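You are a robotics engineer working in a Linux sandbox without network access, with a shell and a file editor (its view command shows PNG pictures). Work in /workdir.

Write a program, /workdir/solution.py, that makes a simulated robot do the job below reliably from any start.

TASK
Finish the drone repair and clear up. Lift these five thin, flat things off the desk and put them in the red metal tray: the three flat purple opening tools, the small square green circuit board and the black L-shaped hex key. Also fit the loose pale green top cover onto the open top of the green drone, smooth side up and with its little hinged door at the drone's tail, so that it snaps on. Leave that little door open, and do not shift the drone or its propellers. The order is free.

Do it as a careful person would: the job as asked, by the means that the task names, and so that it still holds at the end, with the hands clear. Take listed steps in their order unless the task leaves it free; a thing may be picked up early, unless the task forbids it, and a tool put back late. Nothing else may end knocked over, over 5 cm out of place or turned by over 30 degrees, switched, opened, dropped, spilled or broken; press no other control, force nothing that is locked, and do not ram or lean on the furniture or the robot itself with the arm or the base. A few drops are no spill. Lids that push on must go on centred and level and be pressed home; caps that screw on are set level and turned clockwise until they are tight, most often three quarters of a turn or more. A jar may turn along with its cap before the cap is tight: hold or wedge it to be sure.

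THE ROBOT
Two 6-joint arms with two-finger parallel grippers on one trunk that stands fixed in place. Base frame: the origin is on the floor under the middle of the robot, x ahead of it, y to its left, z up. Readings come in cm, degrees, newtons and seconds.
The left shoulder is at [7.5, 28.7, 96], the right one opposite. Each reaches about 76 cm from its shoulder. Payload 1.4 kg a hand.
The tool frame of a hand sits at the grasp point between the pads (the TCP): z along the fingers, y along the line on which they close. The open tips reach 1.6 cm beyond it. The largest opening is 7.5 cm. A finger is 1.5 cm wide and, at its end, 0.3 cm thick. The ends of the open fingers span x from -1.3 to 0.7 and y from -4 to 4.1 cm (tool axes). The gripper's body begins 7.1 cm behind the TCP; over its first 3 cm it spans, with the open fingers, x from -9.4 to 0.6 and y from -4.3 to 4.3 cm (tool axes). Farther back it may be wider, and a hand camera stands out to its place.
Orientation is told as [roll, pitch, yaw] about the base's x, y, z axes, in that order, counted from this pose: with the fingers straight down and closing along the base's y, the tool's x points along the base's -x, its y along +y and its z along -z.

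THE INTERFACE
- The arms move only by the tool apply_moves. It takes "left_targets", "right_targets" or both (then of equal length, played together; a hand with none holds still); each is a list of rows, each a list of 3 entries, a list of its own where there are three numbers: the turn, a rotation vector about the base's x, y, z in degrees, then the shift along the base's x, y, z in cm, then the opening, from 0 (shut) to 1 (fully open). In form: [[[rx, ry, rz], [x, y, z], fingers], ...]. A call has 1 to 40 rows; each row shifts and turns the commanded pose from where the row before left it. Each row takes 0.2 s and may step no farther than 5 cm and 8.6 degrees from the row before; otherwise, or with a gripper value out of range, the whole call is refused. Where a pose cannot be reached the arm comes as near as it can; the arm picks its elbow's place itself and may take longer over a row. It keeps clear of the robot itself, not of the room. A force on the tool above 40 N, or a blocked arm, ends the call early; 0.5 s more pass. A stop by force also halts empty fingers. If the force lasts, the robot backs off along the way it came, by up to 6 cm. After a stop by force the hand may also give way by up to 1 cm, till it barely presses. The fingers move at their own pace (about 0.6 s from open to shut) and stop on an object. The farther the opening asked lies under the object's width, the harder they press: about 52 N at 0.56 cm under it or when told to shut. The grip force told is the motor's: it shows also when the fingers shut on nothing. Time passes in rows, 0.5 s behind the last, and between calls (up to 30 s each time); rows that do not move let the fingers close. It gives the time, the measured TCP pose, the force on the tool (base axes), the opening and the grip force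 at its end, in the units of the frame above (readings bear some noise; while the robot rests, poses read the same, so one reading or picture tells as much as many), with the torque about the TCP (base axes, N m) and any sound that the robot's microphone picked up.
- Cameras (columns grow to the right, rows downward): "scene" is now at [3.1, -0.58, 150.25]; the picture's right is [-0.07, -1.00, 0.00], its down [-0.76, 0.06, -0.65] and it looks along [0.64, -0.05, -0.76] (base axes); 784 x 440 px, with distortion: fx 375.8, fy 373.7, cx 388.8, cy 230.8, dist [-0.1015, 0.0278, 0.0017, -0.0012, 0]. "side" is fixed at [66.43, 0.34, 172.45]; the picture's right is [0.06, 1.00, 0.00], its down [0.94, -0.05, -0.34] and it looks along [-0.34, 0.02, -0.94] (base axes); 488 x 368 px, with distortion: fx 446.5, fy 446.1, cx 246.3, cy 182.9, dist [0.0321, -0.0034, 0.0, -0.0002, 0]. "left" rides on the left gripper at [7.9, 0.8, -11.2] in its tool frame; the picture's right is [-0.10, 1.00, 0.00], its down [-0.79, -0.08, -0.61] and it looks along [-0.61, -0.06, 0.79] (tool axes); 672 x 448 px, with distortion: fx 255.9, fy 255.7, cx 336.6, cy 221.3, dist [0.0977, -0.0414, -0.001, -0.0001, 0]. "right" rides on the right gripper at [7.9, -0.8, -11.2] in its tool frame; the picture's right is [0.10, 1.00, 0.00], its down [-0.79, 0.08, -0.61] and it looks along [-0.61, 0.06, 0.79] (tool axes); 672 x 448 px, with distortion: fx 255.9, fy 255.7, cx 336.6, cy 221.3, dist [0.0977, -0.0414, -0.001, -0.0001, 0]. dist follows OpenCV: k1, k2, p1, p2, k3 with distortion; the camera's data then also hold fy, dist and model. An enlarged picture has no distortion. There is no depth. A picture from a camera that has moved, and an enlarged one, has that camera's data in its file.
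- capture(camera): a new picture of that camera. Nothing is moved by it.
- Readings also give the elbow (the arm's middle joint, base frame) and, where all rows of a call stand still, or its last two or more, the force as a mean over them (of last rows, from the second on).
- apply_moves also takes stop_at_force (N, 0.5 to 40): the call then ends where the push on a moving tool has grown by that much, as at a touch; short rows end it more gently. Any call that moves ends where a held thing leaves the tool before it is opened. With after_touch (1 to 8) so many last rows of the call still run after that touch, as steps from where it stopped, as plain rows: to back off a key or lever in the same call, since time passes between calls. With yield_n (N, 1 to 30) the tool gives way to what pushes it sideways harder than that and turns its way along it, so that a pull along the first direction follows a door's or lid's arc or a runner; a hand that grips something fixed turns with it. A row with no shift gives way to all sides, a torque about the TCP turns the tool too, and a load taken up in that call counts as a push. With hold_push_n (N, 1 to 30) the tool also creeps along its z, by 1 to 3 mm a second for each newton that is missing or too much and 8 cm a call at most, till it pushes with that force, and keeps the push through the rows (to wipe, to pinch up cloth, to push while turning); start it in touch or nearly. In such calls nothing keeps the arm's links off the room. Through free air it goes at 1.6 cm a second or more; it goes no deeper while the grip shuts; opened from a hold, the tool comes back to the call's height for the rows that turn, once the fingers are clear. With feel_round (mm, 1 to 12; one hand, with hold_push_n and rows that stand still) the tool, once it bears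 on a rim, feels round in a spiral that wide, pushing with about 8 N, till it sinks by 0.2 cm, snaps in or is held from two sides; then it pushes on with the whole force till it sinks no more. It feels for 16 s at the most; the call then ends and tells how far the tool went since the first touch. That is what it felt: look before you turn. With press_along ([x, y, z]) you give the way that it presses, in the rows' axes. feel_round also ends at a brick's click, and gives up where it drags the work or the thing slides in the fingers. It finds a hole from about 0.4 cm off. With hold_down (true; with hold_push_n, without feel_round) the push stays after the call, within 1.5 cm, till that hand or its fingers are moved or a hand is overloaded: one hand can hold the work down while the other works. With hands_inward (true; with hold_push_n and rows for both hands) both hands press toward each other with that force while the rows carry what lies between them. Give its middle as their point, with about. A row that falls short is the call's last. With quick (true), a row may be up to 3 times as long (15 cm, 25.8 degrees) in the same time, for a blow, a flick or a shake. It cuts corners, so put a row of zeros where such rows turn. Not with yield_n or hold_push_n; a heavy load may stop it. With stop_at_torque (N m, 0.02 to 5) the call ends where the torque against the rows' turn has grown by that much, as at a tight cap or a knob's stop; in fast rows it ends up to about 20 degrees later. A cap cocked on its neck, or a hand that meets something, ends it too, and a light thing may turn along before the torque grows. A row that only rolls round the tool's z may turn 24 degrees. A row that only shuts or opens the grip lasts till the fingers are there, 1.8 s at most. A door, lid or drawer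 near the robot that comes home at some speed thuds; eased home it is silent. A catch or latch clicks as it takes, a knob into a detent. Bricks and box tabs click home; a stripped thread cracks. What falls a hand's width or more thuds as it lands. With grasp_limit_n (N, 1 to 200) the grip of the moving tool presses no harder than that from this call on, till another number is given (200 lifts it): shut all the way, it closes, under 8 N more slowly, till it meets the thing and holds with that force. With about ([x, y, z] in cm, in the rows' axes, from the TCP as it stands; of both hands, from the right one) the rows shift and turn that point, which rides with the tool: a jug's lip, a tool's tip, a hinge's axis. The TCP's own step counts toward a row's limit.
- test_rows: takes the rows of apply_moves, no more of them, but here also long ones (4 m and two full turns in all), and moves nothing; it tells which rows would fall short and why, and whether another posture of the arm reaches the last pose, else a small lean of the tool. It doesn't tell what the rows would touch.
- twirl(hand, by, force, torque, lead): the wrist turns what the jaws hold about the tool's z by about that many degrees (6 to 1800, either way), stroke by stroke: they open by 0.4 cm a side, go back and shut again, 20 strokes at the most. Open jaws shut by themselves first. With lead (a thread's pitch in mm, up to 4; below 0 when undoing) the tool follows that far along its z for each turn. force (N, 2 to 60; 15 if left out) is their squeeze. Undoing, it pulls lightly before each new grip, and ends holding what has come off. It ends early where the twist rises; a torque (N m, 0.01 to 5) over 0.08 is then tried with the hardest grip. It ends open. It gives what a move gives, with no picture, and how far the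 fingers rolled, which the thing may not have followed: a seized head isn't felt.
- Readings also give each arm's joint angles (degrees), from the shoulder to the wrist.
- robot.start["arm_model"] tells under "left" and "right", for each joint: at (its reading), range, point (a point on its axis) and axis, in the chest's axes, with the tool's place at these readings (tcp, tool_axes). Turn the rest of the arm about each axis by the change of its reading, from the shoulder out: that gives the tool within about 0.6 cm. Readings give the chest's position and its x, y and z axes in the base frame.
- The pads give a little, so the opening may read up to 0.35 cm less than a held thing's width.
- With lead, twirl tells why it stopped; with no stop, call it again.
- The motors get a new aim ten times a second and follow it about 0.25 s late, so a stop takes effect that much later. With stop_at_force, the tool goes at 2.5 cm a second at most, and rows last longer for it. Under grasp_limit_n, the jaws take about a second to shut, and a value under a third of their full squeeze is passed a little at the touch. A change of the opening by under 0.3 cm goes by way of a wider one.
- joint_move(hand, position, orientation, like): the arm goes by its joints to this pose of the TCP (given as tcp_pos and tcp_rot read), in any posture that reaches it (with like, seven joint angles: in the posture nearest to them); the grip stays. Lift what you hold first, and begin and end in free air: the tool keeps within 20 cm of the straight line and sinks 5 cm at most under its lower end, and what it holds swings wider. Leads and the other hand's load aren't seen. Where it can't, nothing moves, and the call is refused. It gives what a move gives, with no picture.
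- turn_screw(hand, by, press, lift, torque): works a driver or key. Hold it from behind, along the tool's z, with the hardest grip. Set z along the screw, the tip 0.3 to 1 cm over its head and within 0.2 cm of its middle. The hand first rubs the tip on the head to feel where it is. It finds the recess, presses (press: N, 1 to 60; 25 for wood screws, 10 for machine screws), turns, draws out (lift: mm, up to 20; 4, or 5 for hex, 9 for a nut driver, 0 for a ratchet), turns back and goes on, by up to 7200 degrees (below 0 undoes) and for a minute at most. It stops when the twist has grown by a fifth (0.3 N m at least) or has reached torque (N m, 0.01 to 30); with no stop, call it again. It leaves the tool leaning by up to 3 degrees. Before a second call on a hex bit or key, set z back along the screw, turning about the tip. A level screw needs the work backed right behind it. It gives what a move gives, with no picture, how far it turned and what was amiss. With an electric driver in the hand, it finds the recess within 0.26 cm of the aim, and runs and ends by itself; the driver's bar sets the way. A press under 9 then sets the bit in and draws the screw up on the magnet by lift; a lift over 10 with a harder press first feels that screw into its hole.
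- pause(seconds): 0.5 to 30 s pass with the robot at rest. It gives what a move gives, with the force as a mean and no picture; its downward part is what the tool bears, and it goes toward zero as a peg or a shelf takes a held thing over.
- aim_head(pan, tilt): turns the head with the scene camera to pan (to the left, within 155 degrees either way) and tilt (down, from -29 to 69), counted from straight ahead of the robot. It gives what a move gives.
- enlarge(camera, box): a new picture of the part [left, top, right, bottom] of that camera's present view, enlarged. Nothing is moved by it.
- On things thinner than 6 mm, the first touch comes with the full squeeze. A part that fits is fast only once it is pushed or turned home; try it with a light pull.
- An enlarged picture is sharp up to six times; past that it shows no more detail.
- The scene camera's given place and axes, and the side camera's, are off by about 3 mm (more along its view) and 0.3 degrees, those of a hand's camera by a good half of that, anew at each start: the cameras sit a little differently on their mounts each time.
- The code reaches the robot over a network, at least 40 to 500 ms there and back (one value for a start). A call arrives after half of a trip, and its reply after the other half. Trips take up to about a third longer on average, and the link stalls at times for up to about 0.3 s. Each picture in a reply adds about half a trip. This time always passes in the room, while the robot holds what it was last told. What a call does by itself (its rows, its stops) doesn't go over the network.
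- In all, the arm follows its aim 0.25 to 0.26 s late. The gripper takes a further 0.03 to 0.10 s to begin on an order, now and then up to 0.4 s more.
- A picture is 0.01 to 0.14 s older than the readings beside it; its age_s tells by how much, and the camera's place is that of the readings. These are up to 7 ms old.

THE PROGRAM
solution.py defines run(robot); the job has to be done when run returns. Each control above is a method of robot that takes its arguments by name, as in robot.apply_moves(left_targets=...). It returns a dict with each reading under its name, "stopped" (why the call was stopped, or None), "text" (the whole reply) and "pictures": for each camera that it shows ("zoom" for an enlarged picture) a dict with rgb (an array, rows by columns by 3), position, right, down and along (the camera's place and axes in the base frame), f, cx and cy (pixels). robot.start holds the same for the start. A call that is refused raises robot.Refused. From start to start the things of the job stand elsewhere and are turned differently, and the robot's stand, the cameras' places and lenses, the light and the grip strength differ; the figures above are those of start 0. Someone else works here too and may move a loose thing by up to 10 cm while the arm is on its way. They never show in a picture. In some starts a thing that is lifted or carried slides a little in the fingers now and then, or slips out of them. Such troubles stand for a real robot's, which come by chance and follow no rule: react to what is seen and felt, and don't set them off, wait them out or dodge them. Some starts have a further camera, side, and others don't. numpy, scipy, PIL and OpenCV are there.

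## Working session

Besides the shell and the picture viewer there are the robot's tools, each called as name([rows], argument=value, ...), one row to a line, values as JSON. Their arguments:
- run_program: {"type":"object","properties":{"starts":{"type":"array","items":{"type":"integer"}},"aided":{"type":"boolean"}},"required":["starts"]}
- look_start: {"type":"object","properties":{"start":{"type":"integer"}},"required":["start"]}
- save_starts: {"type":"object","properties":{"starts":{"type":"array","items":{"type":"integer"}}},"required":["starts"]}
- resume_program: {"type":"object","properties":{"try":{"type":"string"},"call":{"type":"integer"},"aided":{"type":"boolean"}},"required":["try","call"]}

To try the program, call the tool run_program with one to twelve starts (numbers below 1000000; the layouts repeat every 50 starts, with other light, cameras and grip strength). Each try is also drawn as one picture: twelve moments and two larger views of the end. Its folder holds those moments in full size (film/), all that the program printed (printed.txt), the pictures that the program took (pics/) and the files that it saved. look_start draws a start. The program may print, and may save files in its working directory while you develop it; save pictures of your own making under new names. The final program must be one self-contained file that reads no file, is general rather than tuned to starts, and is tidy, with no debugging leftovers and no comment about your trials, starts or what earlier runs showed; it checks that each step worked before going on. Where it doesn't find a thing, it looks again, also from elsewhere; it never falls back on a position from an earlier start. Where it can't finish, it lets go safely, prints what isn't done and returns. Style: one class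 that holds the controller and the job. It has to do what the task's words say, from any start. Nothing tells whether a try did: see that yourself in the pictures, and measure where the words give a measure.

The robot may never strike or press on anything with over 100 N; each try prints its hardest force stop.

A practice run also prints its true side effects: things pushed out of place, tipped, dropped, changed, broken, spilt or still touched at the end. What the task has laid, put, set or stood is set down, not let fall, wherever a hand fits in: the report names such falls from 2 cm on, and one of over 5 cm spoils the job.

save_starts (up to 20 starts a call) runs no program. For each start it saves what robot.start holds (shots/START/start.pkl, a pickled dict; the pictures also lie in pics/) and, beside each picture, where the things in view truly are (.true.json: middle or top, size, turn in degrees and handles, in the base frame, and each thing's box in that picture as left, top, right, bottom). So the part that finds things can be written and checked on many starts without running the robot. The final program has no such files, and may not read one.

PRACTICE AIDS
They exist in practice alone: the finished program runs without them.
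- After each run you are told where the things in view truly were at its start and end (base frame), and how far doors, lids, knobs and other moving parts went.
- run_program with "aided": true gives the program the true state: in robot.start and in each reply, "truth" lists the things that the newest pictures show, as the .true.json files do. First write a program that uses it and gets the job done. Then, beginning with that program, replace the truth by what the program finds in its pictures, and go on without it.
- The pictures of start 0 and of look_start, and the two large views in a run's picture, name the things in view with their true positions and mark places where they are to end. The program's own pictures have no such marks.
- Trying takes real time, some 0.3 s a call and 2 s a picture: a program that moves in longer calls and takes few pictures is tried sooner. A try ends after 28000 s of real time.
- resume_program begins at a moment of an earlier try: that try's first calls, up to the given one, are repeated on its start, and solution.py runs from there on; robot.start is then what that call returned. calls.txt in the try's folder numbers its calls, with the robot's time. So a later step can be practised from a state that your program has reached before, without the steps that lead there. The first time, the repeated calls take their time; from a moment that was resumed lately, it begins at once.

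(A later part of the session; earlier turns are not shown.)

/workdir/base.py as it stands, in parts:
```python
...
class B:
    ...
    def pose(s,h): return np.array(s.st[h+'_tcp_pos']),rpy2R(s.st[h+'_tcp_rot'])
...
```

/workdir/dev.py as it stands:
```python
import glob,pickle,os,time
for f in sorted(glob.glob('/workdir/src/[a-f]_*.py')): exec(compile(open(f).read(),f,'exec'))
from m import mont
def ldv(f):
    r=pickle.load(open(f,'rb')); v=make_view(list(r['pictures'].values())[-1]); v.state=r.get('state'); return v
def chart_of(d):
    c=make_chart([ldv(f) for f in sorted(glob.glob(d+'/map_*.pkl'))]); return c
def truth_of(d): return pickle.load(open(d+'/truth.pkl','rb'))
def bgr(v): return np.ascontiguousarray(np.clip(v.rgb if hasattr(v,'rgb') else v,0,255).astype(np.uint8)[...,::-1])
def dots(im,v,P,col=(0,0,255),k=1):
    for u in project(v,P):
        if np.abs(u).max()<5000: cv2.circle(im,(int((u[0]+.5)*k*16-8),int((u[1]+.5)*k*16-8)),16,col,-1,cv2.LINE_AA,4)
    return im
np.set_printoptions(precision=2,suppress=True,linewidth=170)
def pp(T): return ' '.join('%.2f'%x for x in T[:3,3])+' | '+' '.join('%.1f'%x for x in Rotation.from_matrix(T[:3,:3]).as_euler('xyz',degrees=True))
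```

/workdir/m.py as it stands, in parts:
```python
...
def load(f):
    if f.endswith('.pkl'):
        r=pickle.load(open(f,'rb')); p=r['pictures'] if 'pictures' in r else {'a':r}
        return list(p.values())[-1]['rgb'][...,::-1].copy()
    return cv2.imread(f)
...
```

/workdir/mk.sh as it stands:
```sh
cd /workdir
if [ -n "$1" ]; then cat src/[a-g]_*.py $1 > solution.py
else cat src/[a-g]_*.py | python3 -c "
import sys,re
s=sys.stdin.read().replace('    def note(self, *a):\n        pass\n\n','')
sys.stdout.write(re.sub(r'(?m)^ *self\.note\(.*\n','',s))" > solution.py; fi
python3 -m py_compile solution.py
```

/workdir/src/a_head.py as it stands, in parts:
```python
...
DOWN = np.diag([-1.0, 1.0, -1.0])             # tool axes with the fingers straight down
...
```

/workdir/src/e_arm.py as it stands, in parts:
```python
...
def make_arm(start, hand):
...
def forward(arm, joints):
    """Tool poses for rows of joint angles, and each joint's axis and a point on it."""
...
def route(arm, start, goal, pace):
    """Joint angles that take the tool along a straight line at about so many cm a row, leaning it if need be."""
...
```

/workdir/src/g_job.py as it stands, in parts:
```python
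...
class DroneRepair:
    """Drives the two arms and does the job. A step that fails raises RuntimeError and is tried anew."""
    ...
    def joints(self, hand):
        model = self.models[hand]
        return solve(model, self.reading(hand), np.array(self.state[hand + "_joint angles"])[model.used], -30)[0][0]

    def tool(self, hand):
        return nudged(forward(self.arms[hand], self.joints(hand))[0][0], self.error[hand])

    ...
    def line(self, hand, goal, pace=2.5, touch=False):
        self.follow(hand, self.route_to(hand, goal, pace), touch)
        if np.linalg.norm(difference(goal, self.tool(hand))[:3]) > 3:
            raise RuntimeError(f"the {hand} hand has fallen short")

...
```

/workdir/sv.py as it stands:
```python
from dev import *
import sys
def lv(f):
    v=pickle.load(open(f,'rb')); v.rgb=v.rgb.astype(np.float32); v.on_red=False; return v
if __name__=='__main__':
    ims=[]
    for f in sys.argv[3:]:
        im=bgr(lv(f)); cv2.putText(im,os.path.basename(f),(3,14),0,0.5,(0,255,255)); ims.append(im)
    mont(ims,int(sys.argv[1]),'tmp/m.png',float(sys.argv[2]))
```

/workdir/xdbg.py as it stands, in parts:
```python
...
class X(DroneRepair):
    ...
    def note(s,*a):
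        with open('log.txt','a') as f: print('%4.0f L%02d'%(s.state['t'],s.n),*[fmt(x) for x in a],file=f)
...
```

```bash
cd /workdir; awk '$2>388 && $2<404' runs/050_start126/calls.txt | head; cat > t75.py <<'E'
from sv import *
v=lv('runs/050_start126/l42.v'); print(pp(v.tool), v.joints)
st=pickle.load(open('shots/26/start.pkl','rb')); arm=make_arm(st,'right'); print(arm.range)
T=forward(arm,v.joints)[0][0]; print(pp(T))
J=route(arm,v.joints,pose((20,-47,100),DOWN),4); 
for j in J: print(j,pp(forward(arm,j)[0][0]))
E
python3 t75.py; grep -h "Setback" runs/04[4-9]*/printed.txt runs/050*/printed.txt | sed 's/row [0-9]*//' | sort | uniq -c | sort -rn
```

```text
208 389.2 s apply_moves
209 390.2 s apply_moves
210 392.1 s apply_moves
211 393.9 s apply_moves
212 394.0 s capture
213 400.0 s apply_moves
214 401.1 s aim_head
215 401.2 s capture
216 401.4 s enlarge
217 401.5 s enlarge
43.87 4.10 85.87 | 179.0 -15.3 112.8 [31.69 61.88 43.46 77.29 74.55 96.82]
[[-148.  173.]
 [ -88.  118.]
 [  40.  175.]
 [ -88.   88.]
 [   2.  178.]
 [-118.  118.]]
44.00 3.61 85.49 | -175.4 -15.0 113.9
[31.68 61.81 43.58 77.24 74.55 96.79] 43.99 3.60 85.50 | -175.4 -15.0 113.9
[31.57 61.05 44.93 76.62 74.6  96.44] 43.91 3.41 85.55 | -175.6 -15.0 114.2
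[31.19 58.68 49.   74.74 74.76 95.32] 43.62 2.82 85.72 | -176.1 -14.9 115.0
[30.54 55.23 54.76 72.16 75.03 93.44] 43.16 1.84 86.00 | -176.8 -14.8 116.4
[29.63 51.06 61.47 69.29 75.41 90.82] 42.52 0.48 86.39 | -177.9 -14.5 118.3
[28.43 46.39 68.57 66.46 75.9  87.46] 41.71 -1.22 86.88 | -179.2 -14.1 120.7
[26.91 41.4  75.7  63.91 76.49 83.36] 40.75 -3.25 87.46 | 179.5 -13.5 123.5
[25.05 36.19 82.63 61.79 77.18 78.55] 39.65 -5.56 88.12 | 178.0 -12.7 126.7
[22.82 30.84 89.14 60.27 77.97 73.02] 38.43 -8.13 88.86 | 176.7 -11.6 130.1
[20.16 25.43 95.07 59.44 78.83 66.79] 37.11 -10.92 89.66 | 175.5 -10.2 133.8
[ 17.06  20.07 100.31  59.35  79.74  59.87] 35.71 -13.87 90.51 | 174.6 -8.7 137.6
[ 13.45  14.86 104.73  60.01  80.7   52.28] 34.25 -16.95 91.39 | 174.0 -7.1 141.6
[  9.32   9.96 108.26  61.36  81.68  44.06] 32.75 -20.10 92.29 | 173.7 -5.5 145.6
[  4.66   5.5  110.87  63.26  82.66  35.29] 31.25 -23.28 93.20 | 173.8 -3.9 149.6
[ -0.48   1.64 112.56  65.53  83.63  26.06] 29.75 -26.44 94.11 | 174.2 -2.6 153.6
[ -6.01  -1.49 113.4   67.95  84.58  16.54] 28.29 -29.51 94.99 | 174.8 -1.4 157.5
[-11.76  -3.84 113.49  70.34  85.5    6.98] 26.89 -32.47 95.83 | 175.5 -0.6 161.3
[-17.5   -5.4  112.95  72.54  86.36  -2.37] 25.57 -35.25 96.63 | 176.4 0.0 164.9
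[-23.01  -6.24 111.95  74.46  87.16 -11.19] 24.35 -37.82 97.37 | 177.2 0.4 168.2
[-28.07  -6.51 110.63  76.06  87.88 -19.23] 23.25 -40.14 98.03 | 177.9 0.5 171.2
[-32.49  -6.36 109.17  77.36  88.51 -26.26] 22.29 -42.17 98.61 | 178.6 0.5 173.8
[-36.17  -5.96 107.71  78.37  89.04 -32.13] 21.48 -43.87 99.10 | 179.1 0.4 176.0
[-39.05  -5.46 106.41  79.13  89.45 -36.75] 20.84 -45.22 99.49 | 179.5 0.3 177.7
[-41.1   -5.01 105.38  79.66  89.75 -40.07] 20.38 -46.20 99.77 | 179.8 0.1 179.0
[-42.33  -4.7  104.72  79.98  89.94 -42.07] 20.09 -46.80 99.94 | 179.9 0.0 179.7
[-42.74  -4.59 104.5   80.08  90.   -42.74] 20.00 -47.00 100.00 | -180.0 0.0 -180.0
     24 Setback: the right camera does not recognise the desk
     21 Setback: the right arm stopped in  (right hand): the held thing left the tool; the commanded pose is now the measured one
      7 Setback: the cover has not snapped on
      3 Setback: the right arm stopped in  (right hand): the force on the tool passed its limit at 40 N (the readings are from after the stop); the commanded pose is now the measured one
      2 Setback: the right hand has fallen short
      2 Setback: the left arm stopped in  (left hand): the held thing left the tool; the commanded pose is now the measured one
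      2 Setback: the hex key is nowhere to be seen
      2 Setback: the hex key is no longer where it was
      2 Setback: the fingers missed the wedge
      1 Setback: the way leads out of the arm's reach
      1 Setback: the pry tool is no longer where it was
      1 Setback: the fingers missed the pry tool
      1 Setback: the drone is no longer where it was
      1 Setback: the drone came up with its cover
      1 Setback: the cover is no longer where it was
```

```bash
cd /workdir; cat >> xdbg.py <<'E'
def _line(s,h,goal,*a,**k):
    try: DroneRepair.line(s,h,goal,*a,**k)
    except RuntimeError as e:
        if 'short' in str(e): s.note('SHORT',goal,s.tool(h),s.joints(h),s.state['text'][:600])
        raise
X.line=_line
E
sh mk.sh xdbg.py
```

```text
(no output)
```

run_program(starts=[85,87,88,124,100,105,106,109,110,111,113,114])

```text
start 85: the program ran to its end; ended at 369 s after 254 calls; force stops 0; side effects: none; picture: runs/051_start85/film.png
truly, at the start (base frame, cm): hex key middle [39.8, -30.5, 75.2], turned -101.0 degrees; red battery tray top [41.8, -6.8, 75.2], turned 56.0 degrees; wide opening wedge middle [43.7, -16.0, 75.2], turned 90.0 degrees; pry tool middle [47.5, -18.7, 75.2], turned -80.0 degrees; steel case opener middle [46.4, -25.4, 75.2], turned -137.0 degrees; spare motor board middle [51.9, -34.9, 75.1], turned -168.0 degrees; camera drone middle [39.0, 10.6, 77.0], turned 178.0 degrees; front right second propeller blade middle [27.3, 5.7, 80.1], turned to 0.2 degrees (shut 0.0, open 360.0); front right first propeller blade middle [30.9, 3.7, 80.1], turned to -0.0 degrees (shut 0.0, open 360.0); front right motor middle [30.4, 6.3, 79.5], turned to 0.0 degrees (shut 0.0, open 360.0); front right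 drone arm middle [31.8, 6.8, 78.1], turned to 0.0 degrees (shut 0.0, open 100.0); rear right first propeller blade middle [29.9, 16.2, 78.0], turned to 0.0 degrees (shut 0.0, open 360.0); rear right second propeller blade middle [26.7, 19.2, 78.0], turned to 0.0 degrees (shut 0.0, open 360.0); rear right motor middle [30.0, 18.9, 77.4], turned to 0.0 degrees (shut 0.0, open 360.0); drone camera middle [39.4, 4.1, 77.1], turned to 0.0 degrees (shut 0.0, open -85.0); rear right drone arm middle [32.1, 17.7, 76.5], turned to 0.0 degrees (shut 0.0, open 100.0)
truly, at the end (base frame, cm): hex key middle [43.6, -4.5, 75.4], turned -59.0 degrees; red battery tray top [41.8, -6.8, 75.2], turned 56.0 degrees; wide opening wedge middle [41.3, -7.7, 75.4], turned -140.0 degrees; pry tool middle [41.1, -7.1, 75.8], turned -93.0 degrees; steel case opener middle [39.8, -5.5, 75.7], turned -80.0 degrees; spare motor board middle [43.3, -8.5, 76.0], turned -120.0 degrees; camera drone middle [39.1, 10.7, 77.0], turned 178.0 degrees; rear right second propeller blade middle [26.8, 19.3, 78.0], turned to 0.6 degrees (shut 0.0, open 360.0); rear right first propeller blade middle [30.0, 16.4, 78.0], turned to -0.1 degrees (shut 0.0, open 360.0); rear right drone arm middle [32.2, 17.8, 76.5], turned to 0.0 degrees (shut 0.0, open 100.0); battery door middle [39.4, 16.9, 79.5], turned to 0.1 degrees (shut 75.0, open 0.0); chipped propeller blade middle [45.5, 20.4, 78.1], turned to 0.2 degrees (shut 0.0, open 360.0); rear left first propeller blade middle [45.7, 18.5, 78.0], turned to 0.1 degrees (shut 0.0, open 360.0)
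truly, parts that move: front right second propeller blade turns from 0 (shut) to 360 (open) degrees: 0.2 at the start, 0.2 to 0.2 on the way, 0.2 at the end; front right first propeller blade turns from 0 (shut) to 360 (open) degrees: -0 at the start, -0 to -0 on the way, -0 at the end; front right motor turns from 0 (shut) to 360 (open) degrees: 0 at the start, 0 to 0 on the way, 0 at the end; front right drone arm turns from 0 (shut) to 100 (open) degrees: 0 at the start, 0 to 0 on the way, 0 at the end; rear right first propeller blade turns from 0 (shut) to 360 (open) degrees: 0 at the start, -0.1 to 0 on the way, -0.1 at the end; rear right second propeller blade turns from 0 (shut) to 360 (open) degrees: 0 at the start, 0 to 0.6 on the way, 0.6 at the end; rear right motor turns from 0 (shut) to 360 (open) degrees: 0 at the start, 0 to 0 on the way, -0 at the end; drone camera turns from 0 (shut) to -85 (open) degrees: 0 at the start, 0 to 0 on the way, 0 at the end
Done: the five things are in the tray and the cover is on the drone.
snapped True t 367.3 cpu 49

start 87: the program ran to its end; ended at 388 s after 249 calls; force stops 0; side effects: none; picture: runs/051_start87/film.png
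truly, at the start (base frame, cm): hex key middle [35.8, -27.8, 75.2], turned 171.0 degrees; red battery tray top [40.4, -2.9, 75.2], turned 116.0 degrees; wide opening wedge middle [38.7, -11.0, 75.2], turned 90.0 degrees; pry tool middle [48.8, -25.6, 75.2], turned 116.0 degrees; steel case opener middle [49.5, -16.3, 75.2], turned -122.0 degrees; spare motor board middle [37.5, -35.4, 75.1], turned -74.0 degrees; camera drone middle [39.8, 12.2, 77.1], turned -107.0 degrees; rear right second propeller blade middle [28.4, 2.4, 78.2], turned to -0.2 degrees (shut 0.0, open 360.0); rear right first propeller blade middle [32.1, 4.7, 78.1], turned to 0.0 degrees (shut 0.0, open 360.0); rear right motor middle [29.5, 5.5, 77.5], turned to 0.0 degrees (shut 0.0, open 360.0); rear right drone arm middle [31.2, 7.2, 76.6], turned to 0.1 degrees (shut 0.0, open 100.0); front right second propeller blade middle [41.6, -0.4, 80.3], turned to -0.3 degrees (shut 0.0, open 360.0); front right motor middle [41.9, 2.7, 79.7], turned to 0.1 degrees (shut 0.0, open 360.0); front right drone arm middle [41.7, 4.2, 78.3], turned to -0.0 degrees (shut 0.0, open 100.0); front right first propeller blade middle [44.4, 2.6, 80.3], turned to 0.0 degrees (shut 0.0, open 360.0); chipped propeller blade middle [31.9, 20.8, 78.0], turned to -0.2 degrees (shut 0.0, open 360.0)
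truly, at the end (base frame, cm): hex key middle [38.5, -3.2, 75.4], turned -39.0 degrees; red battery tray top [40.4, -2.7, 75.2], turned 116.0 degrees; wide opening wedge middle [38.0, -3.1, 75.3], turned -126.0 degrees; pry tool middle [37.8, -3.4, 75.8], turned 169.0 degrees; steel case opener middle [39.8, -2.4, 75.5], turned -157.0 degrees; spare motor board middle [40.8, -1.2, 75.7], turned -73.0 degrees; camera drone middle [40.0, 12.1, 77.1], turned -106.0 degrees; chipped propeller blade middle [31.9, 20.6, 78.0], turned to -0.8 degrees (shut 0.0, open 360.0); rear left first propeller blade middle [33.9, 20.3, 77.9], turned to -0.3 degrees (shut 0.0, open 360.0); rear left drone arm middle [34.6, 20.8, 76.4], turned to 0.0 degrees (shut 0.0, open 100.0); battery door middle [34.0, 13.9, 79.5], turned to 0.1 degrees (shut 75.0, open 0.0); screw of the front left first propeller blade middle [46.5, 20.2, 80.1], turned -109.0 degrees; front left first propeller blade middle [44.6, 18.4, 80.0], turned to -0.4 degrees (shut 0.0, open 360.0); front left second propeller blade middle [44.2, 17.6, 80.2], turned to -0.4 degrees (shut 0.0, open 360.0); front left motor middle [46.3, 19.8, 79.5], turned to -0.1 degrees (shut 0.0, open 360.0); screw of the front left second propeller blade middle [46.5, 19.2, 80.2], turned -109.0 degrees
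truly, parts that move: rear right second propeller blade turns from 0 (shut) to 360 (open) degrees: -0.2 at the start, -0.2 to -0.2 on the way, -0.2 at the end; rear right first propeller blade turns from 0 (shut) to 360 (open) degrees: 0 at the start, 0 to 0 on the way, 0 at the end; rear right motor turns from 0 (shut) to 360 (open) degrees: 0 at the start, 0 to 0 on the way, 0 at the end; rear right drone arm turns from 0 (shut) to 100 (open) degrees: 0.1 at the start, 0 to 0.1 on the way, 0 at the end; front right second propeller blade turns from 0 (shut) to 360 (open) degrees: -0.3 at the start, -0.3 to -0.3 on the way, -0.3 at the end; front right motor turns from 0 (shut) to 360 (open) degrees: 0.1 at the start, 0.1 to 0.1 on the way, 0.1 at the end; front right drone arm turns from 0 (shut) to 100 (open) degrees: -0 at the start, -0 to 0.4 on the way, 0.3 at the end; front right first propeller blade turns from 0 (shut) to 360 (open) degrees: 0 at the start, 0 to 0.2 on the way, 0.2 at the end
Done: the five things are in the tray and the cover is on the drone.
snapped True t 385.7 cpu 53

start 88: the program ran to its end; ended at 399 s after 254 calls; force stops 0; side effects: none; picture: runs/051_start88/film.png
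truly, at the start (base frame, cm): hex key middle [37.9, -16.9, 75.2], turned 12.0 degrees; red battery tray top [44.9, -0.4, 75.2], turned -1.0 degrees; wide opening wedge middle [51.8, -5.5, 75.2], turned 175.0 degrees; pry tool middle [34.1, -3.1, 75.2], turned 80.0 degrees; steel case opener middle [46.4, -19.4, 75.2], turned -176.0 degrees; spare motor board middle [49.1, -25.6, 75.1], turned -88.0 degrees; camera drone middle [36.7, 16.2, 77.0], turned -172.0 degrees; front right first propeller blade middle [29.9, 8.1, 80.1], turned to -0.0 degrees (shut 0.0, open 360.0); front right motor middle [28.9, 10.5, 79.5], turned to 0.0 degrees (shut 0.0, open 360.0); front right second propeller blade middle [25.9, 9.5, 80.1], turned to -0.0 degrees (shut 0.0, open 360.0); front right drone arm middle [30.2, 11.2, 78.1], turned to 0.0 degrees (shut 0.0, open 100.0); rear right first propeller blade middle [26.8, 20.3, 78.0], turned to 0.0 degrees (shut 0.0, open 360.0); front left second propeller blade middle [43.4, 14.5, 80.2], turned to 0.0 degrees (shut 0.0, open 360.0); drone camera middle [38.1, 9.9, 77.1], turned to 0.0 degrees (shut 0.0, open -85.0); front left first propeller blade middle [44.3, 14.5, 80.0], turned to 0.0 degrees (shut 0.0, open 360.0); rear right motor middle [26.4, 23.0, 77.4], turned to 0.0 degrees (shut 0.0, open 360.0)
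truly, at the end (base frame, cm): hex key middle [46.3, -0.6, 75.4], turned -84.0 degrees; red battery tray top [44.9, -0.4, 75.2], turned -1.0 degrees; wide opening wedge middle [41.4, -1.1, 75.6], turned 22.0 degrees; pry tool middle [43.2, -1.4, 75.4], turned 10.0 degrees; steel case opener middle [44.9, -0.4, 75.9], turned 17.0 degrees; spare motor board middle [44.5, -1.3, 76.1], turned -74.0 degrees; camera drone middle [36.8, 16.2, 77.0], turned -173.0 degrees; rear right second propeller blade middle [23.3, 22.8, 78.0], turned to 0.1 degrees (shut 0.0, open 360.0); rear right first propeller blade middle [26.9, 20.3, 78.0], turned to -0.4 degrees (shut 0.0, open 360.0); rear right drone arm middle [28.8, 22.1, 76.5], turned to 0.0 degrees (shut 0.0, open 100.0); battery door middle [36.1, 22.4, 79.5], turned to 0.1 degrees (shut 75.0, open 0.0); chipped propeller blade middle [41.5, 26.9, 78.1], turned to 0.0 degrees (shut 0.0, open 360.0); rear left first propeller blade middle [42.0, 25.0, 78.0], turned to -0.3 degrees (shut 0.0, open 360.0); screw of the chipped propeller blade middle [44.1, 26.2, 78.2], turned -176.0 degrees; rear left motor middle [44.5, 26.1, 77.4], turned to -0.1 degrees (shut 0.0, open 360.0); screw of the rear left first propeller blade middle [44.9, 25.5, 78.1], turned -176.0 degrees
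truly, parts that move: front right first propeller blade turns from 0 (shut) to 360 (open) degrees: -0 at the start, -0 to 0.1 on the way, 0.1 at the end; front right motor turns from 0 (shut) to 360 (open) degrees: 0 at the start, 0 to 0 on the way, 0 at the end; front right second propeller blade turns from 0 (shut) to 360 (open) degrees: -0 at the start, -0 to -0 on the way, -0 at the end; front right drone arm turns from 0 (shut) to 100 (open) degrees: 0 at the start, 0 to 0 on the way, 0 at the end; rear right first propeller blade turns from 0 (shut) to 360 (open) degrees: 0 at the start, -0.4 to 0 on the way, -0.4 at the end; front left second propeller blade turns from 0 (shut) to 360 (open) degrees: 0 at the start, 0 to 0 on the way, 0 at the end; drone camera turns from 0 (shut) to -85 (open) degrees: 0 at the start, 0 to 0 on the way, 0 at the end; front left first propeller blade turns from 0 (shut) to 360 (open) degrees: 0 at the start, 0 to 0 on the way, 0 at the end
Done: the five things are in the tray and the cover is on the drone.
snapped True t 397.9 cpu 57

start 124: the program ran to its end; ended at 489 s after 340 calls; force stops 0; side effects: none; picture: runs/051_start124/film.png
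truly, at the start (base frame, cm): hex key middle [39.0, -23.0, 75.2], turned 90.0 degrees; red battery tray top [53.8, -5.9, 75.2], turned -2.0 degrees; wide opening wedge middle [52.8, -20.3, 75.2], turned 149.0 degrees; pry tool middle [50.8, -29.8, 75.2], turned 80.0 degrees; steel case opener middle [46.6, -22.5, 75.2], turned -42.0 degrees; spare motor board middle [49.7, -37.8, 75.1], turned -139.0 degrees; camera drone middle [48.4, 8.1, 77.0], turned -72.0 degrees; chipped propeller blade middle [36.9, 10.6, 78.1], turned to -0.1 degrees (shut 0.0, open 360.0); rear left first propeller blade middle [38.7, 11.4, 78.0], turned to 0.0 degrees (shut 0.0, open 360.0); rear left motor middle [37.1, 13.6, 77.4], turned to 0.0 degrees (shut 0.0, open 360.0); rear left drone arm middle [39.0, 12.2, 76.5], turned to 0.0 degrees (shut 0.0, open 100.0); rear right motor middle [43.7, -3.3, 77.4], turned to 2.8 degrees (shut 0.0, open 360.0); rear right drone arm middle [44.1, -0.9, 76.5], turned to 0.0 degrees (shut 0.0, open 100.0); front left second propeller blade middle [48.8, 14.9, 80.2], turned to 0.0 degrees (shut 0.0, open 360.0); rear right first propeller blade middle [46.2, -2.4, 78.0], turned to -1.3 degrees (shut 0.0, open 360.0); front left first propeller blade middle [48.6, 15.8, 80.0], turned to 0.0 degrees (shut 0.0, open 360.0)
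truly, at the end (base frame, cm): hex key middle [52.2, -6.3, 75.5], turned -78.0 degrees; red battery tray top [53.8, -5.9, 75.2], turned -2.0 degrees; wide opening wedge middle [54.2, -7.8, 75.3], turned 130.0 degrees; pry tool middle [52.5, -5.0, 75.4], turned 145.0 degrees; steel case opener middle [53.7, -8.2, 75.7], turned -52.0 degrees; spare motor board middle [53.5, -5.7, 75.9], turned -74.0 degrees; camera drone middle [48.4, 8.1, 77.0], turned -72.0 degrees; rear left motor middle [37.2, 13.7, 77.4], turned to -0.0 degrees (shut 0.0, open 360.0); screw of the front left first propeller blade middle [49.3, 18.5, 80.1], turned -75.0 degrees; chipped propeller blade middle [37.0, 10.6, 78.1], turned to -0.1 degrees (shut 0.0, open 360.0); rear left first propeller blade middle [38.8, 11.5, 78.0], turned to -0.2 degrees (shut 0.0, open 360.0); rear left drone arm middle [39.0, 12.3, 76.5], turned to 0.0 degrees (shut 0.0, open 100.0); front left motor middle [49.3, 18.0, 79.5], turned to -0.0 degrees (shut 0.0, open 360.0); screw of the front left second propeller blade middle [49.9, 17.6, 80.3], turned -75.0 degrees; front left first propeller blade middle [48.7, 15.9, 80.0], turned to 0.0 degrees (shut 0.0, open 360.0)
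truly, parts that move: chipped propeller blade turns from 0 (shut) to 360 (open) degrees: -0.1 at the start, -0.1 to -0.1 on the way, -0.1 at the end; rear left first propeller blade turns from 0 (shut) to 360 (open) degrees: 0 at the start, -0.2 to 0 on the way, -0.2 at the end; rear left motor turns from 0 (shut) to 360 (open) degrees: 0 at the start, 0 to 0 on the way, -0 at the end; rear left drone arm turns from 0 (shut) to 100 (open) degrees: 0 at the start, 0 to 0 on the way, 0 at the end; rear right motor turns from 0 (shut) to 360 (open) degrees: 2.8 at the start, 2.8 to 2.8 on the way, 2.8 at the end; rear right drone arm turns from 0 (shut) to 100 (open) degrees: 0 at the start, 0 to 0 on the way, 0 at the end; front left second propeller blade turns from 0 (shut) to 360 (open) degrees: 0 at the start, 0 to 0.1 on the way, 0.1 at the end; rear right first propeller blade turns from 0 (shut) to 360 (open) degrees: -1.3 at the start, -1.3 to -1.3 on the way, -1.3 at the end
Setback: the right arm stopped in row 1 (right hand): the held thing left the tool; the commanded pose is now the measured one
Setback: the right arm stopped in row 1 (right hand): the held thing left the tool; the commanded pose is now the measured one
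Setback: the right arm stopped in row 15 (right hand): the held thing left the tool; the commanded pose is now the measured one
Done: the five things are in the tray and the cover is on the drone.
snapped True t 487.8 cpu 73

start 100: the program ran to its end; ended at 394 s after 263 calls; force stops 0; side effects: none; picture: runs/051_start100/film.png
truly, at the start (base frame, cm): hex key middle [36.9, -18.6, 75.2], turned -87.0 degrees; red battery tray top [42.5, -1.9, 75.2], turned -105.0 degrees; wide opening wedge middle [43.7, -11.0, 75.2], turned 90.0 degrees; pry tool middle [58.0, -19.9, 75.2], turned 162.0 degrees; steel case opener middle [56.6, -10.1, 75.2], turned -7.0 degrees; spare motor board middle [36.9, -28.7, 75.1], turned -75.0 degrees; camera drone middle [48.0, 16.7, 77.0], turned -100.0 degrees; rear right second propeller blade middle [37.6, 5.7, 78.0], turned to -3.7 degrees (shut 0.0, open 360.0); rear right motor middle [38.5, 8.9, 77.4], turned to -0.1 degrees (shut 0.0, open 360.0); rear right first propeller blade middle [41.2, 8.4, 78.0], turned to 0.0 degrees (shut 0.0, open 360.0); rear right drone arm middle [40.0, 10.8, 76.5], turned to 0.0 degrees (shut 0.0, open 100.0); chipped propeller blade middle [39.2, 24.3, 78.1], turned to -0.0 degrees (shut 0.0, open 360.0); rear left first propeller blade middle [41.2, 24.2, 78.0], turned to 0.0 degrees (shut 0.0, open 360.0); front right motor middle [51.1, 7.5, 79.5], turned to 0.0 degrees (shut 0.0, open 360.0); front right second propeller blade middle [51.2, 4.3, 80.1], turned to -0.0 degrees (shut 0.0, open 360.0); red battery tray middle [42.5, -1.9, 76.7], turned -105.0 degrees
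truly, at the end (base frame, cm): hex key middle [42.0, -3.8, 75.4], turned 162.0 degrees; red battery tray top [42.5, -1.9, 75.2], turned -105.0 degrees; wide opening wedge middle [43.3, -0.7, 75.4], turned 84.0 degrees; pry tool middle [42.8, -4.1, 75.4], turned -118.0 degrees; steel case opener middle [41.6, -1.5, 75.9], turned 160.0 degrees; spare motor board middle [43.6, -3.4, 76.0], turned -7.0 degrees; camera drone middle [48.0, 16.7, 77.0], turned -100.0 degrees; chipped propeller blade middle [39.2, 24.4, 78.1], turned to 0.0 degrees (shut 0.0, open 360.0); rear left first propeller blade middle [41.2, 24.3, 78.0], turned to 0.0 degrees (shut 0.0, open 360.0); rear left drone arm middle [41.8, 24.9, 76.5], turned to 0.0 degrees (shut 0.0, open 100.0); battery door middle [41.9, 17.9, 79.5], turned to 0.1 degrees (shut 75.0, open 0.0); front left first propeller blade middle [52.0, 23.4, 80.0], turned to -0.0 degrees (shut 0.0, open 360.0); front left second propeller blade middle [51.7, 22.5, 80.2], turned to 0.0 degrees (shut 0.0, open 360.0); screw of the front left first propeller blade middle [53.8, 25.4, 80.1], turned -104.0 degrees; front left motor middle [53.5, 25.0, 79.5], turned to 0.0 degrees (shut 0.0, open 360.0); screw of the front left second propeller blade middle [53.8, 24.4, 80.3], turned -104.0 degrees
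truly, parts that move: rear right second propeller blade turns from 0 (shut) to 360 (open) degrees: -3.7 at the start, -3.7 to -3.7 on the way, -3.7 at the end; rear right motor turns from 0 (shut) to 360 (open) degrees: -0.1 at the start, -0.1 to -0.1 on the way, -0.1 at the end; rear right first propeller blade turns from 0 (shut) to 360 (open) degrees: 0 at the start, 0 to 0 on the way, 0 at the end; rear right drone arm turns from 0 (shut) to 100 (open) degrees: 0 at the start, 0 to 0 on the way, 0 at the end; chipped propeller blade turns from 0 (shut) to 360 (open) degrees: -0 at the start, -0 to -0 on the way, 0 at the end; rear left first propeller blade turns from 0 (shut) to 360 (open) degrees: 0 at the start, 0 to 0 on the way, 0 at the end; front right motor turns from 0 (shut) to 360 (open) degrees: 0 at the start, 0 to 0 on the way, 0 at the end; front right second propeller blade turns from 0 (shut) to 360 (open) degrees: -0 at the start, -0 to -0 on the way, -0 at the end
Setback: the fingers missed the case opener
Done: the five things are in the tray and the cover is on the drone.
snapped True t 391.6 cpu 51

start 105: the program ran to its end; ended at 384 s after 236 calls; force stops 0; side effects: none; picture: runs/051_start105/film.png
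truly, at the start (base frame, cm): hex key middle [39.6, -20.1, 75.2], turned 5.0 degrees; red battery tray top [48.9, -2.3, 75.2], turned -129.0 degrees; wide opening wedge middle [44.6, -13.1, 75.2], turned 83.0 degrees; pry tool middle [50.5, -23.7, 75.2], turned -137.0 degrees; steel case opener middle [56.2, -15.6, 75.2], turned -165.0 degrees; spare motor board middle [56.6, -32.3, 75.1], turned -74.0 degrees; camera drone middle [44.1, 14.6, 77.0], turned -11.0 degrees; rear left first propeller blade middle [36.4, 7.9, 78.0], turned to 0.0 degrees (shut 0.0, open 360.0); chipped propeller blade middle [36.2, 6.0, 78.1], turned to -0.0 degrees (shut 0.0, open 360.0); rear left motor middle [33.7, 7.6, 77.4], turned to 0.0 degrees (shut 0.0, open 360.0); front left second propeller blade middle [38.4, 18.5, 80.2], turned to 0.0 degrees (shut 0.0, open 360.0); front left first propeller blade middle [37.4, 18.7, 80.0], turned to 0.0 degrees (shut 0.0, open 360.0); front left motor middle [35.9, 20.3, 79.5], turned to -0.0 degrees (shut 0.0, open 360.0); rear left drone arm middle [35.8, 8.5, 76.5], turned to 0.0 degrees (shut 0.0, open 100.0); front left drone arm middle [37.1, 19.6, 78.1], turned to 0.0 degrees (shut 0.0, open 100.0); drone camera middle [44.8, 21.0, 77.1], turned to 0.0 degrees (shut 0.0, open -85.0)
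truly, at the end (base frame, cm): hex key middle [49.8, -2.2, 75.4], turned -65.0 degrees; red battery tray top [48.9, -2.3, 75.2], turned -129.0 degrees; wide opening wedge middle [47.1, -3.7, 75.4], turned -143.0 degrees; pry tool middle [49.3, -0.9, 75.7], turned 68.0 degrees; steel case opener middle [49.4, -3.2, 75.9], turned 56.0 degrees; spare motor board middle [48.8, 0.1, 76.1], turned -36.0 degrees; camera drone middle [44.0, 14.6, 77.0], turned -12.0 degrees; screw of the front left second propeller blade middle [36.5, 20.6, 80.3], turned -15.0 degrees; front left motor middle [35.9, 20.3, 79.5], turned to 0.0 degrees (shut 0.0, open 360.0); front left first propeller blade middle [37.4, 18.7, 80.0], turned to 0.1 degrees (shut 0.0, open 360.0); front left drone arm middle [37.1, 19.6, 78.1], turned to 0.0 degrees (shut 0.0, open 100.0); front left second propeller blade middle [38.3, 18.4, 80.2], turned to 0.1 degrees (shut 0.0, open 360.0); drone camera middle [44.8, 21.0, 77.1], turned to 0.0 degrees (shut 0.0, open -85.0); drone top cover middle [43.8, 15.4, 79.0], turned -12.0 degrees
truly, parts that move: rear left first propeller blade turns from 0 (shut) to 360 (open) degrees: 0 at the start, 0 to 0 on the way, 0 at the end; chipped propeller blade turns from 0 (shut) to 360 (open) degrees: -0 at the start, -0 to -0 on the way, -0 at the end; rear left motor turns from 0 (shut) to 360 (open) degrees: 0 at the start, 0 to 0 on the way, 0 at the end; front left second propeller blade turns from 0 (shut) to 360 (open) degrees: 0 at the start, 0 to 0.1 on the way, 0.1 at the end; front left first propeller blade turns from 0 (shut) to 360 (open) degrees: 0 at the start, 0 to 0.1 on the way, 0.1 at the end; front left motor turns from 0 (shut) to 360 (open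) degrees: -0 at the start, -0 to -0 on the way, 0 at the end; rear left drone arm turns from 0 (shut) to 100 (open) degrees: 0 at the start, 0 to 0 on the way, 0 at the end; front left drone arm turns from 0 (shut) to 100 (open) degrees: 0 at the start, 0 to 0 on the way, 0 at the end
Done: the five things are in the tray and the cover is on the drone.
snapped True t 381.8 cpu 45

start 106: the program ran to its end; ended at 449 s after 306 calls; force stops 0; side effects: none; picture: runs/051_start106/film.png
truly, at the start (base frame, cm): hex key middle [44.2, -21.0, 75.2], turned -107.0 degrees; red battery tray top [53.8, 3.7, 75.2], turned -84.0 degrees; wide opening wedge middle [44.8, -9.9, 75.2], turned -2.0 degrees; pry tool middle [56.9, -19.0, 75.2], turned 83.0 degrees; steel case opener middle [61.7, -7.3, 75.2], turned 0.0 degrees; spare motor board middle [51.4, -11.4, 75.1], turned -157.0 degrees; camera drone middle [52.3, 18.7, 77.0], turned 145.0 degrees; front right first propeller blade middle [41.7, 17.3, 80.1], turned to -0.0 degrees (shut 0.0, open 360.0); front right second propeller blade middle [39.7, 21.0, 80.1], turned to -0.0 degrees (shut 0.0, open 360.0); front right motor middle [42.6, 19.7, 79.5], turned to 0.0 degrees (shut 0.0, open 360.0); front right drone arm middle [44.1, 19.4, 78.1], turned to 0.0 degrees (shut 0.0, open 100.0); drone camera middle [49.1, 13.1, 77.1], turned to 0.0 degrees (shut 0.0, open -85.0); front left second propeller blade middle [56.0, 12.9, 80.2], turned to 0.0 degrees (shut 0.0, open 360.0); front left first propeller blade middle [56.7, 12.3, 80.0], turned to 0.0 degrees (shut 0.0, open 360.0); rear right first propeller blade middle [47.6, 28.4, 78.0], turned to 0.0 degrees (shut 0.0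, open 360.0); front left motor middle [57.5, 10.3, 79.5], turned to -0.0 degrees (shut 0.0, open 360.0)
truly, at the end (base frame, cm): hex key middle [54.1, 3.4, 75.4], turned -150.0 degrees; red battery tray top [53.8, 3.7, 75.2], turned -84.0 degrees; wide opening wedge middle [53.9, 2.2, 75.6], turned -93.0 degrees; pry tool middle [52.6, 5.3, 75.4], turned -57.0 degrees; steel case opener middle [52.7, 2.0, 76.3], turned -79.0 degrees; spare motor board middle [52.6, 4.0, 76.0], turned -40.0 degrees; camera drone middle [52.2, 18.7, 77.0], turned 146.0 degrees; rear right second propeller blade middle [46.4, 32.6, 78.0], turned to -0.1 degrees (shut 0.0, open 360.0); front right second propeller blade middle [39.6, 20.9, 80.1], turned to -0.0 degrees (shut 0.0, open 360.0); screw of the rear right second propeller blade middle [48.3, 30.7, 78.1], turned 142.0 degrees; rear right first propeller blade middle [47.5, 28.4, 78.0], turned to -0.0 degrees (shut 0.0, open 360.0); screw of the rear right first propeller blade middle [49.2, 30.6, 78.1], turned 142.0 degrees; rear right motor middle [49.0, 30.6, 77.4], turned to -0.0 degrees (shut 0.0, open 360.0); screw of the front right first propeller blade middle [42.7, 19.6, 80.2], turned 142.0 degrees; front right motor middle [42.5, 19.7, 79.5], turned to -0.0 degrees (shut 0.0, open 360.0); front right first propeller blade middle [41.6, 17.3, 80.1], turned to -0.1 degrees (shut 0.0, open 360.0)
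truly, parts that move: front right first propeller blade turns from 0 (shut) to 360 (open) degrees: -0 at the start, -0.1 to -0 on the way, -0.1 at the end; front right second propeller blade turns from 0 (shut) to 360 (open) degrees: -0 at the start, -0 to -0 on the way, -0 at the end; front right motor turns from 0 (shut) to 360 (open) degrees: 0 at the start, 0 to 0 on the way, -0 at the end; front right drone arm turns from 0 (shut) to 100 (open) degrees: 0 at the start, 0 to 0 on the way, 0 at the end; drone camera turns from 0 (shut) to -85 (open) degrees: 0 at the start, 0 to 0 on the way, 0 at the end; front left second propeller blade turns from 0 (shut) to 360 (open) degrees: 0 at the start, 0 to 0.2 on the way, 0.2 at the end; front left first propeller blade turns from 0 (shut) to 360 (open) degrees: 0 at the start, 0 to 0.1 on the way, 0.1 at the end; rear right first propeller blade turns from 0 (shut) to 360 (open) degrees: 0 at the start, 0 to 0 on the way, -0 at the end
Setback: the hex key is no longer where it was
Setback: the right arm stopped in row 8 (right hand): the held thing left the tool; the commanded pose is now the measured one
Done: the five things are in the tray and the cover is on the drone.
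snapped True t 448.2 cpu 67

start 109: the program ran to its end; ended at 367 s after 266 calls; force stops 0; side effects: none; picture: runs/051_start109/film.png
truly, at the start (base frame, cm): hex key middle [48.1, -25.0, 75.2], turned -176.0 degrees; red battery tray top [55.2, -0.5, 75.2], turned 84.0 degrees; wide opening wedge middle [56.7, -11.6, 75.2], turned 68.0 degrees; pry tool middle [43.5, -16.9, 75.2], turned -91.0 degrees; steel case opener middle [58.0, -21.2, 75.2], turned -62.0 degrees; spare motor board middle [47.3, -38.4, 75.1], turned -80.0 degrees; camera drone middle [50.1, 15.1, 77.0], turned -166.0 degrees; front right second propeller blade middle [40.1, 7.2, 80.1], turned to -0.0 degrees (shut 0.0, open 360.0); front right motor middle [42.9, 8.5, 79.5], turned to 0.0 degrees (shut 0.0, open 360.0); front right first propeller blade middle [44.1, 6.2, 80.1], turned to -0.0 degrees (shut 0.0, open 360.0); rear right second propeller blade middle [35.9, 20.0, 78.0], turned to -0.0 degrees (shut 0.0, open 360.0); front right drone arm middle [44.1, 9.4, 78.1], turned to 0.0 degrees (shut 0.0, open 100.0); rear right first propeller blade middle [39.7, 18.0, 78.0], turned to 0.0 degrees (shut 0.0, open 360.0); rear right motor middle [39.1, 20.6, 77.4], turned to 0.0 degrees (shut 0.0, open 360.0); rear right drone arm middle [41.5, 20.0, 76.5], turned to 0.0 degrees (shut 0.0, open 100.0); drone camera middle [52.1, 8.9, 77.1], turned to 0.0 degrees (shut 0.0, open -85.0)
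truly, at the end (base frame, cm): hex key middle [55.3, -0.3, 75.4], turned -165.0 degrees; red battery tray top [55.2, -0.5, 75.2], turned 84.0 degrees; wide opening wedge middle [57.2, -1.0, 75.4], turned 117.0 degrees; pry tool middle [54.6, -0.4, 75.6], turned -69.0 degrees; steel case opener middle [56.5, -2.3, 75.6], turned -70.0 degrees; spare motor board middle [53.6, 0.1, 75.9], turned -67.0 degrees; camera drone middle [50.1, 15.2, 77.0], turned -167.0 degrees; rear right second propeller blade middle [35.9, 20.3, 78.0], turned to 0.0 degrees (shut 0.0, open 360.0); rear right motor middle [39.2, 20.9, 77.4], turned to 0.2 degrees (shut 0.0, open 360.0); rear right first propeller blade middle [39.8, 18.3, 78.0], turned to 0.2 degrees (shut 0.0, open 360.0); rear right drone arm middle [41.5, 20.2, 76.5], turned to 0.0 degrees (shut 0.0, open 100.0); battery door middle [48.7, 21.2, 79.5], turned to 0.1 degrees (shut 75.0, open 0.0); chipped propeller blade middle [53.6, 26.3, 78.1], turned to 0.3 degrees (shut 0.0, open 360.0)
truly, parts that move: front right second propeller blade turns from 0 (shut) to 360 (open) degrees: -0 at the start, -0 to -0 on the way, -0 at the end; front right motor turns from 0 (shut) to 360 (open) degrees: 0 at the start, 0 to 0 on the way, 0 at the end; front right first propeller blade turns from 0 (shut) to 360 (open) degrees: -0 at the start, -0 to -0 on the way, -0 at the end; rear right second propeller blade turns from 0 (shut) to 360 (open) degrees: -0 at the start, -0 to -0 on the way, 0 at the end; front right drone arm turns from 0 (shut) to 100 (open) degrees: 0 at the start, 0 to 0 on the way, 0 at the end; rear right first propeller blade turns from 0 (shut) to 360 (open) degrees: 0 at the start, 0 to 0.2 on the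 way, 0.2 at the end; rear right motor turns from 0 (shut) to 360 (open) degrees: 0 at the start, 0 to 0.2 on the way, 0.2 at the end; rear right drone arm turns from 0 (shut) to 100 (open) degrees: 0 at the start, 0 to 0 on the way, 0 at the end
Done: the five things are in the tray and the cover is on the drone.
snapped True t 365.4 cpu 47

start 110: the program ran to its end; ended at 361 s after 241 calls; force stops 0; side effects: none; picture: runs/051_start110/film.png
truly, at the start (base frame, cm): hex key middle [31.7, -8.8, 75.2], turned 85.0 degrees; red battery tray top [42.6, 1.5, 75.2], turned -77.0 degrees; wide opening wedge middle [38.7, -6.0, 75.2], turned 90.0 degrees; pry tool middle [41.0, -10.6, 75.2], turned 98.0 degrees; steel case opener middle [49.1, -17.2, 75.2], turned -85.0 degrees; spare motor board middle [35.5, -24.7, 75.1], turned -38.0 degrees; camera drone middle [44.4, 19.5, 77.0], turned 8.0 degrees; front left first propeller blade middle [36.8, 21.2, 80.0], turned to 0.0 degrees (shut 0.0, open 360.0); front left second propeller blade middle [37.8, 21.3, 80.2], turned to 0.0 degrees (shut 0.0, open 360.0); front left motor middle [34.9, 22.2, 79.5], turned to -0.0 degrees (shut 0.0, open 360.0); front left drone arm middle [36.3, 22.0, 78.1], turned to 0.1 degrees (shut 0.0, open 100.0); rear left motor middle [36.9, 9.5, 77.4], turned to -0.1 degrees (shut 0.0, open 360.0); rear left first propeller blade middle [39.3, 10.7, 78.0], turned to -0.2 degrees (shut 0.0, open 360.0); chipped propeller blade middle [39.8, 8.7, 78.1], turned to -0.0 degrees (shut 0.0, open 360.0); rear left drone arm middle [38.6, 11.1, 76.5], turned to 0.0 degrees (shut 0.0, open 100.0); drone camera middle [43.0, 25.8, 77.1], turned to 0.0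 degrees (shut 0.0, open -85.0)
truly, at the end (base frame, cm): hex key middle [42.4, 2.3, 75.4], turned -21.0 degrees; red battery tray top [42.6, 1.5, 75.2], turned -77.0 degrees; wide opening wedge middle [38.7, 0.7, 75.8], turned -165.0 degrees; pry tool middle [42.7, 2.7, 75.4], turned 80.0 degrees; steel case opener middle [41.9, -0.5, 75.7], turned -65.0 degrees; spare motor board middle [43.7, 3.0, 75.9], turned -164.0 degrees; camera drone middle [44.4, 19.6, 77.0], turned 7.0 degrees; screw of the front left second propeller blade middle [35.4, 22.8, 80.3], turned 4.0 degrees; front left motor middle [34.9, 22.4, 79.5], turned to -0.1 degrees (shut 0.0, open 360.0); front left first propeller blade middle [36.9, 21.4, 80.0], turned to -0.3 degrees (shut 0.0, open 360.0); front left second propeller blade middle [37.8, 21.4, 80.2], turned to -0.3 degrees (shut 0.0, open 360.0); front left drone arm middle [36.3, 22.1, 78.1], turned to 0.1 degrees (shut 0.0, open 100.0); drone camera middle [43.1, 25.9, 77.1], turned to 0.0 degrees (shut 0.0, open -85.0); drone top cover middle [44.0, 20.3, 79.0], turned 8.0 degrees; front right first propeller blade middle [51.3, 27.6, 80.1], turned to 0.7 degrees (shut 0.0, open 360.0); screw of the front right first propeller blade middle [52.1, 25.2, 80.2], turned 4.0 degrees
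truly, parts that move: front left first propeller blade turns from 0 (shut) to 360 (open) degrees: 0 at the start, -0.3 to 0 on the way, -0.3 at the end; front left second propeller blade turns from 0 (shut) to 360 (open) degrees: 0 at the start, -0.3 to 0 on the way, -0.3 at the end; front left motor turns from 0 (shut) to 360 (open) degrees: -0 at the start, -0.1 to -0 on the way, -0.1 at the end; front left drone arm turns from 0 (shut) to 100 (open) degrees: 0.1 at the start, 0.1 to 0.1 on the way, 0.1 at the end; rear left motor turns from 0 (shut) to 360 (open) degrees: -0.1 at the start, -0.1 to -0.1 on the way, -0.1 at the end; rear left first propeller blade turns from 0 (shut) to 360 (open) degrees: -0.2 at the start, -0.2 to -0.2 on the way, -0.2 at the end; chipped propeller blade turns from 0 (shut) to 360 (open) degrees: -0 at the start, -0 to -0 on the way, -0 at the end; rear left drone arm turns from 0 (shut) to 100 (open) degrees: 0 at the start, 0 to 0 on the way, 0 at the end
Done: the five things are in the tray and the cover is on the drone.
snapped True t 359.2 cpu 54

start 111: the program ran to its end; ended at 402 s after 296 calls; force stops 0; side effects: none; picture: runs/051_start111/film.png
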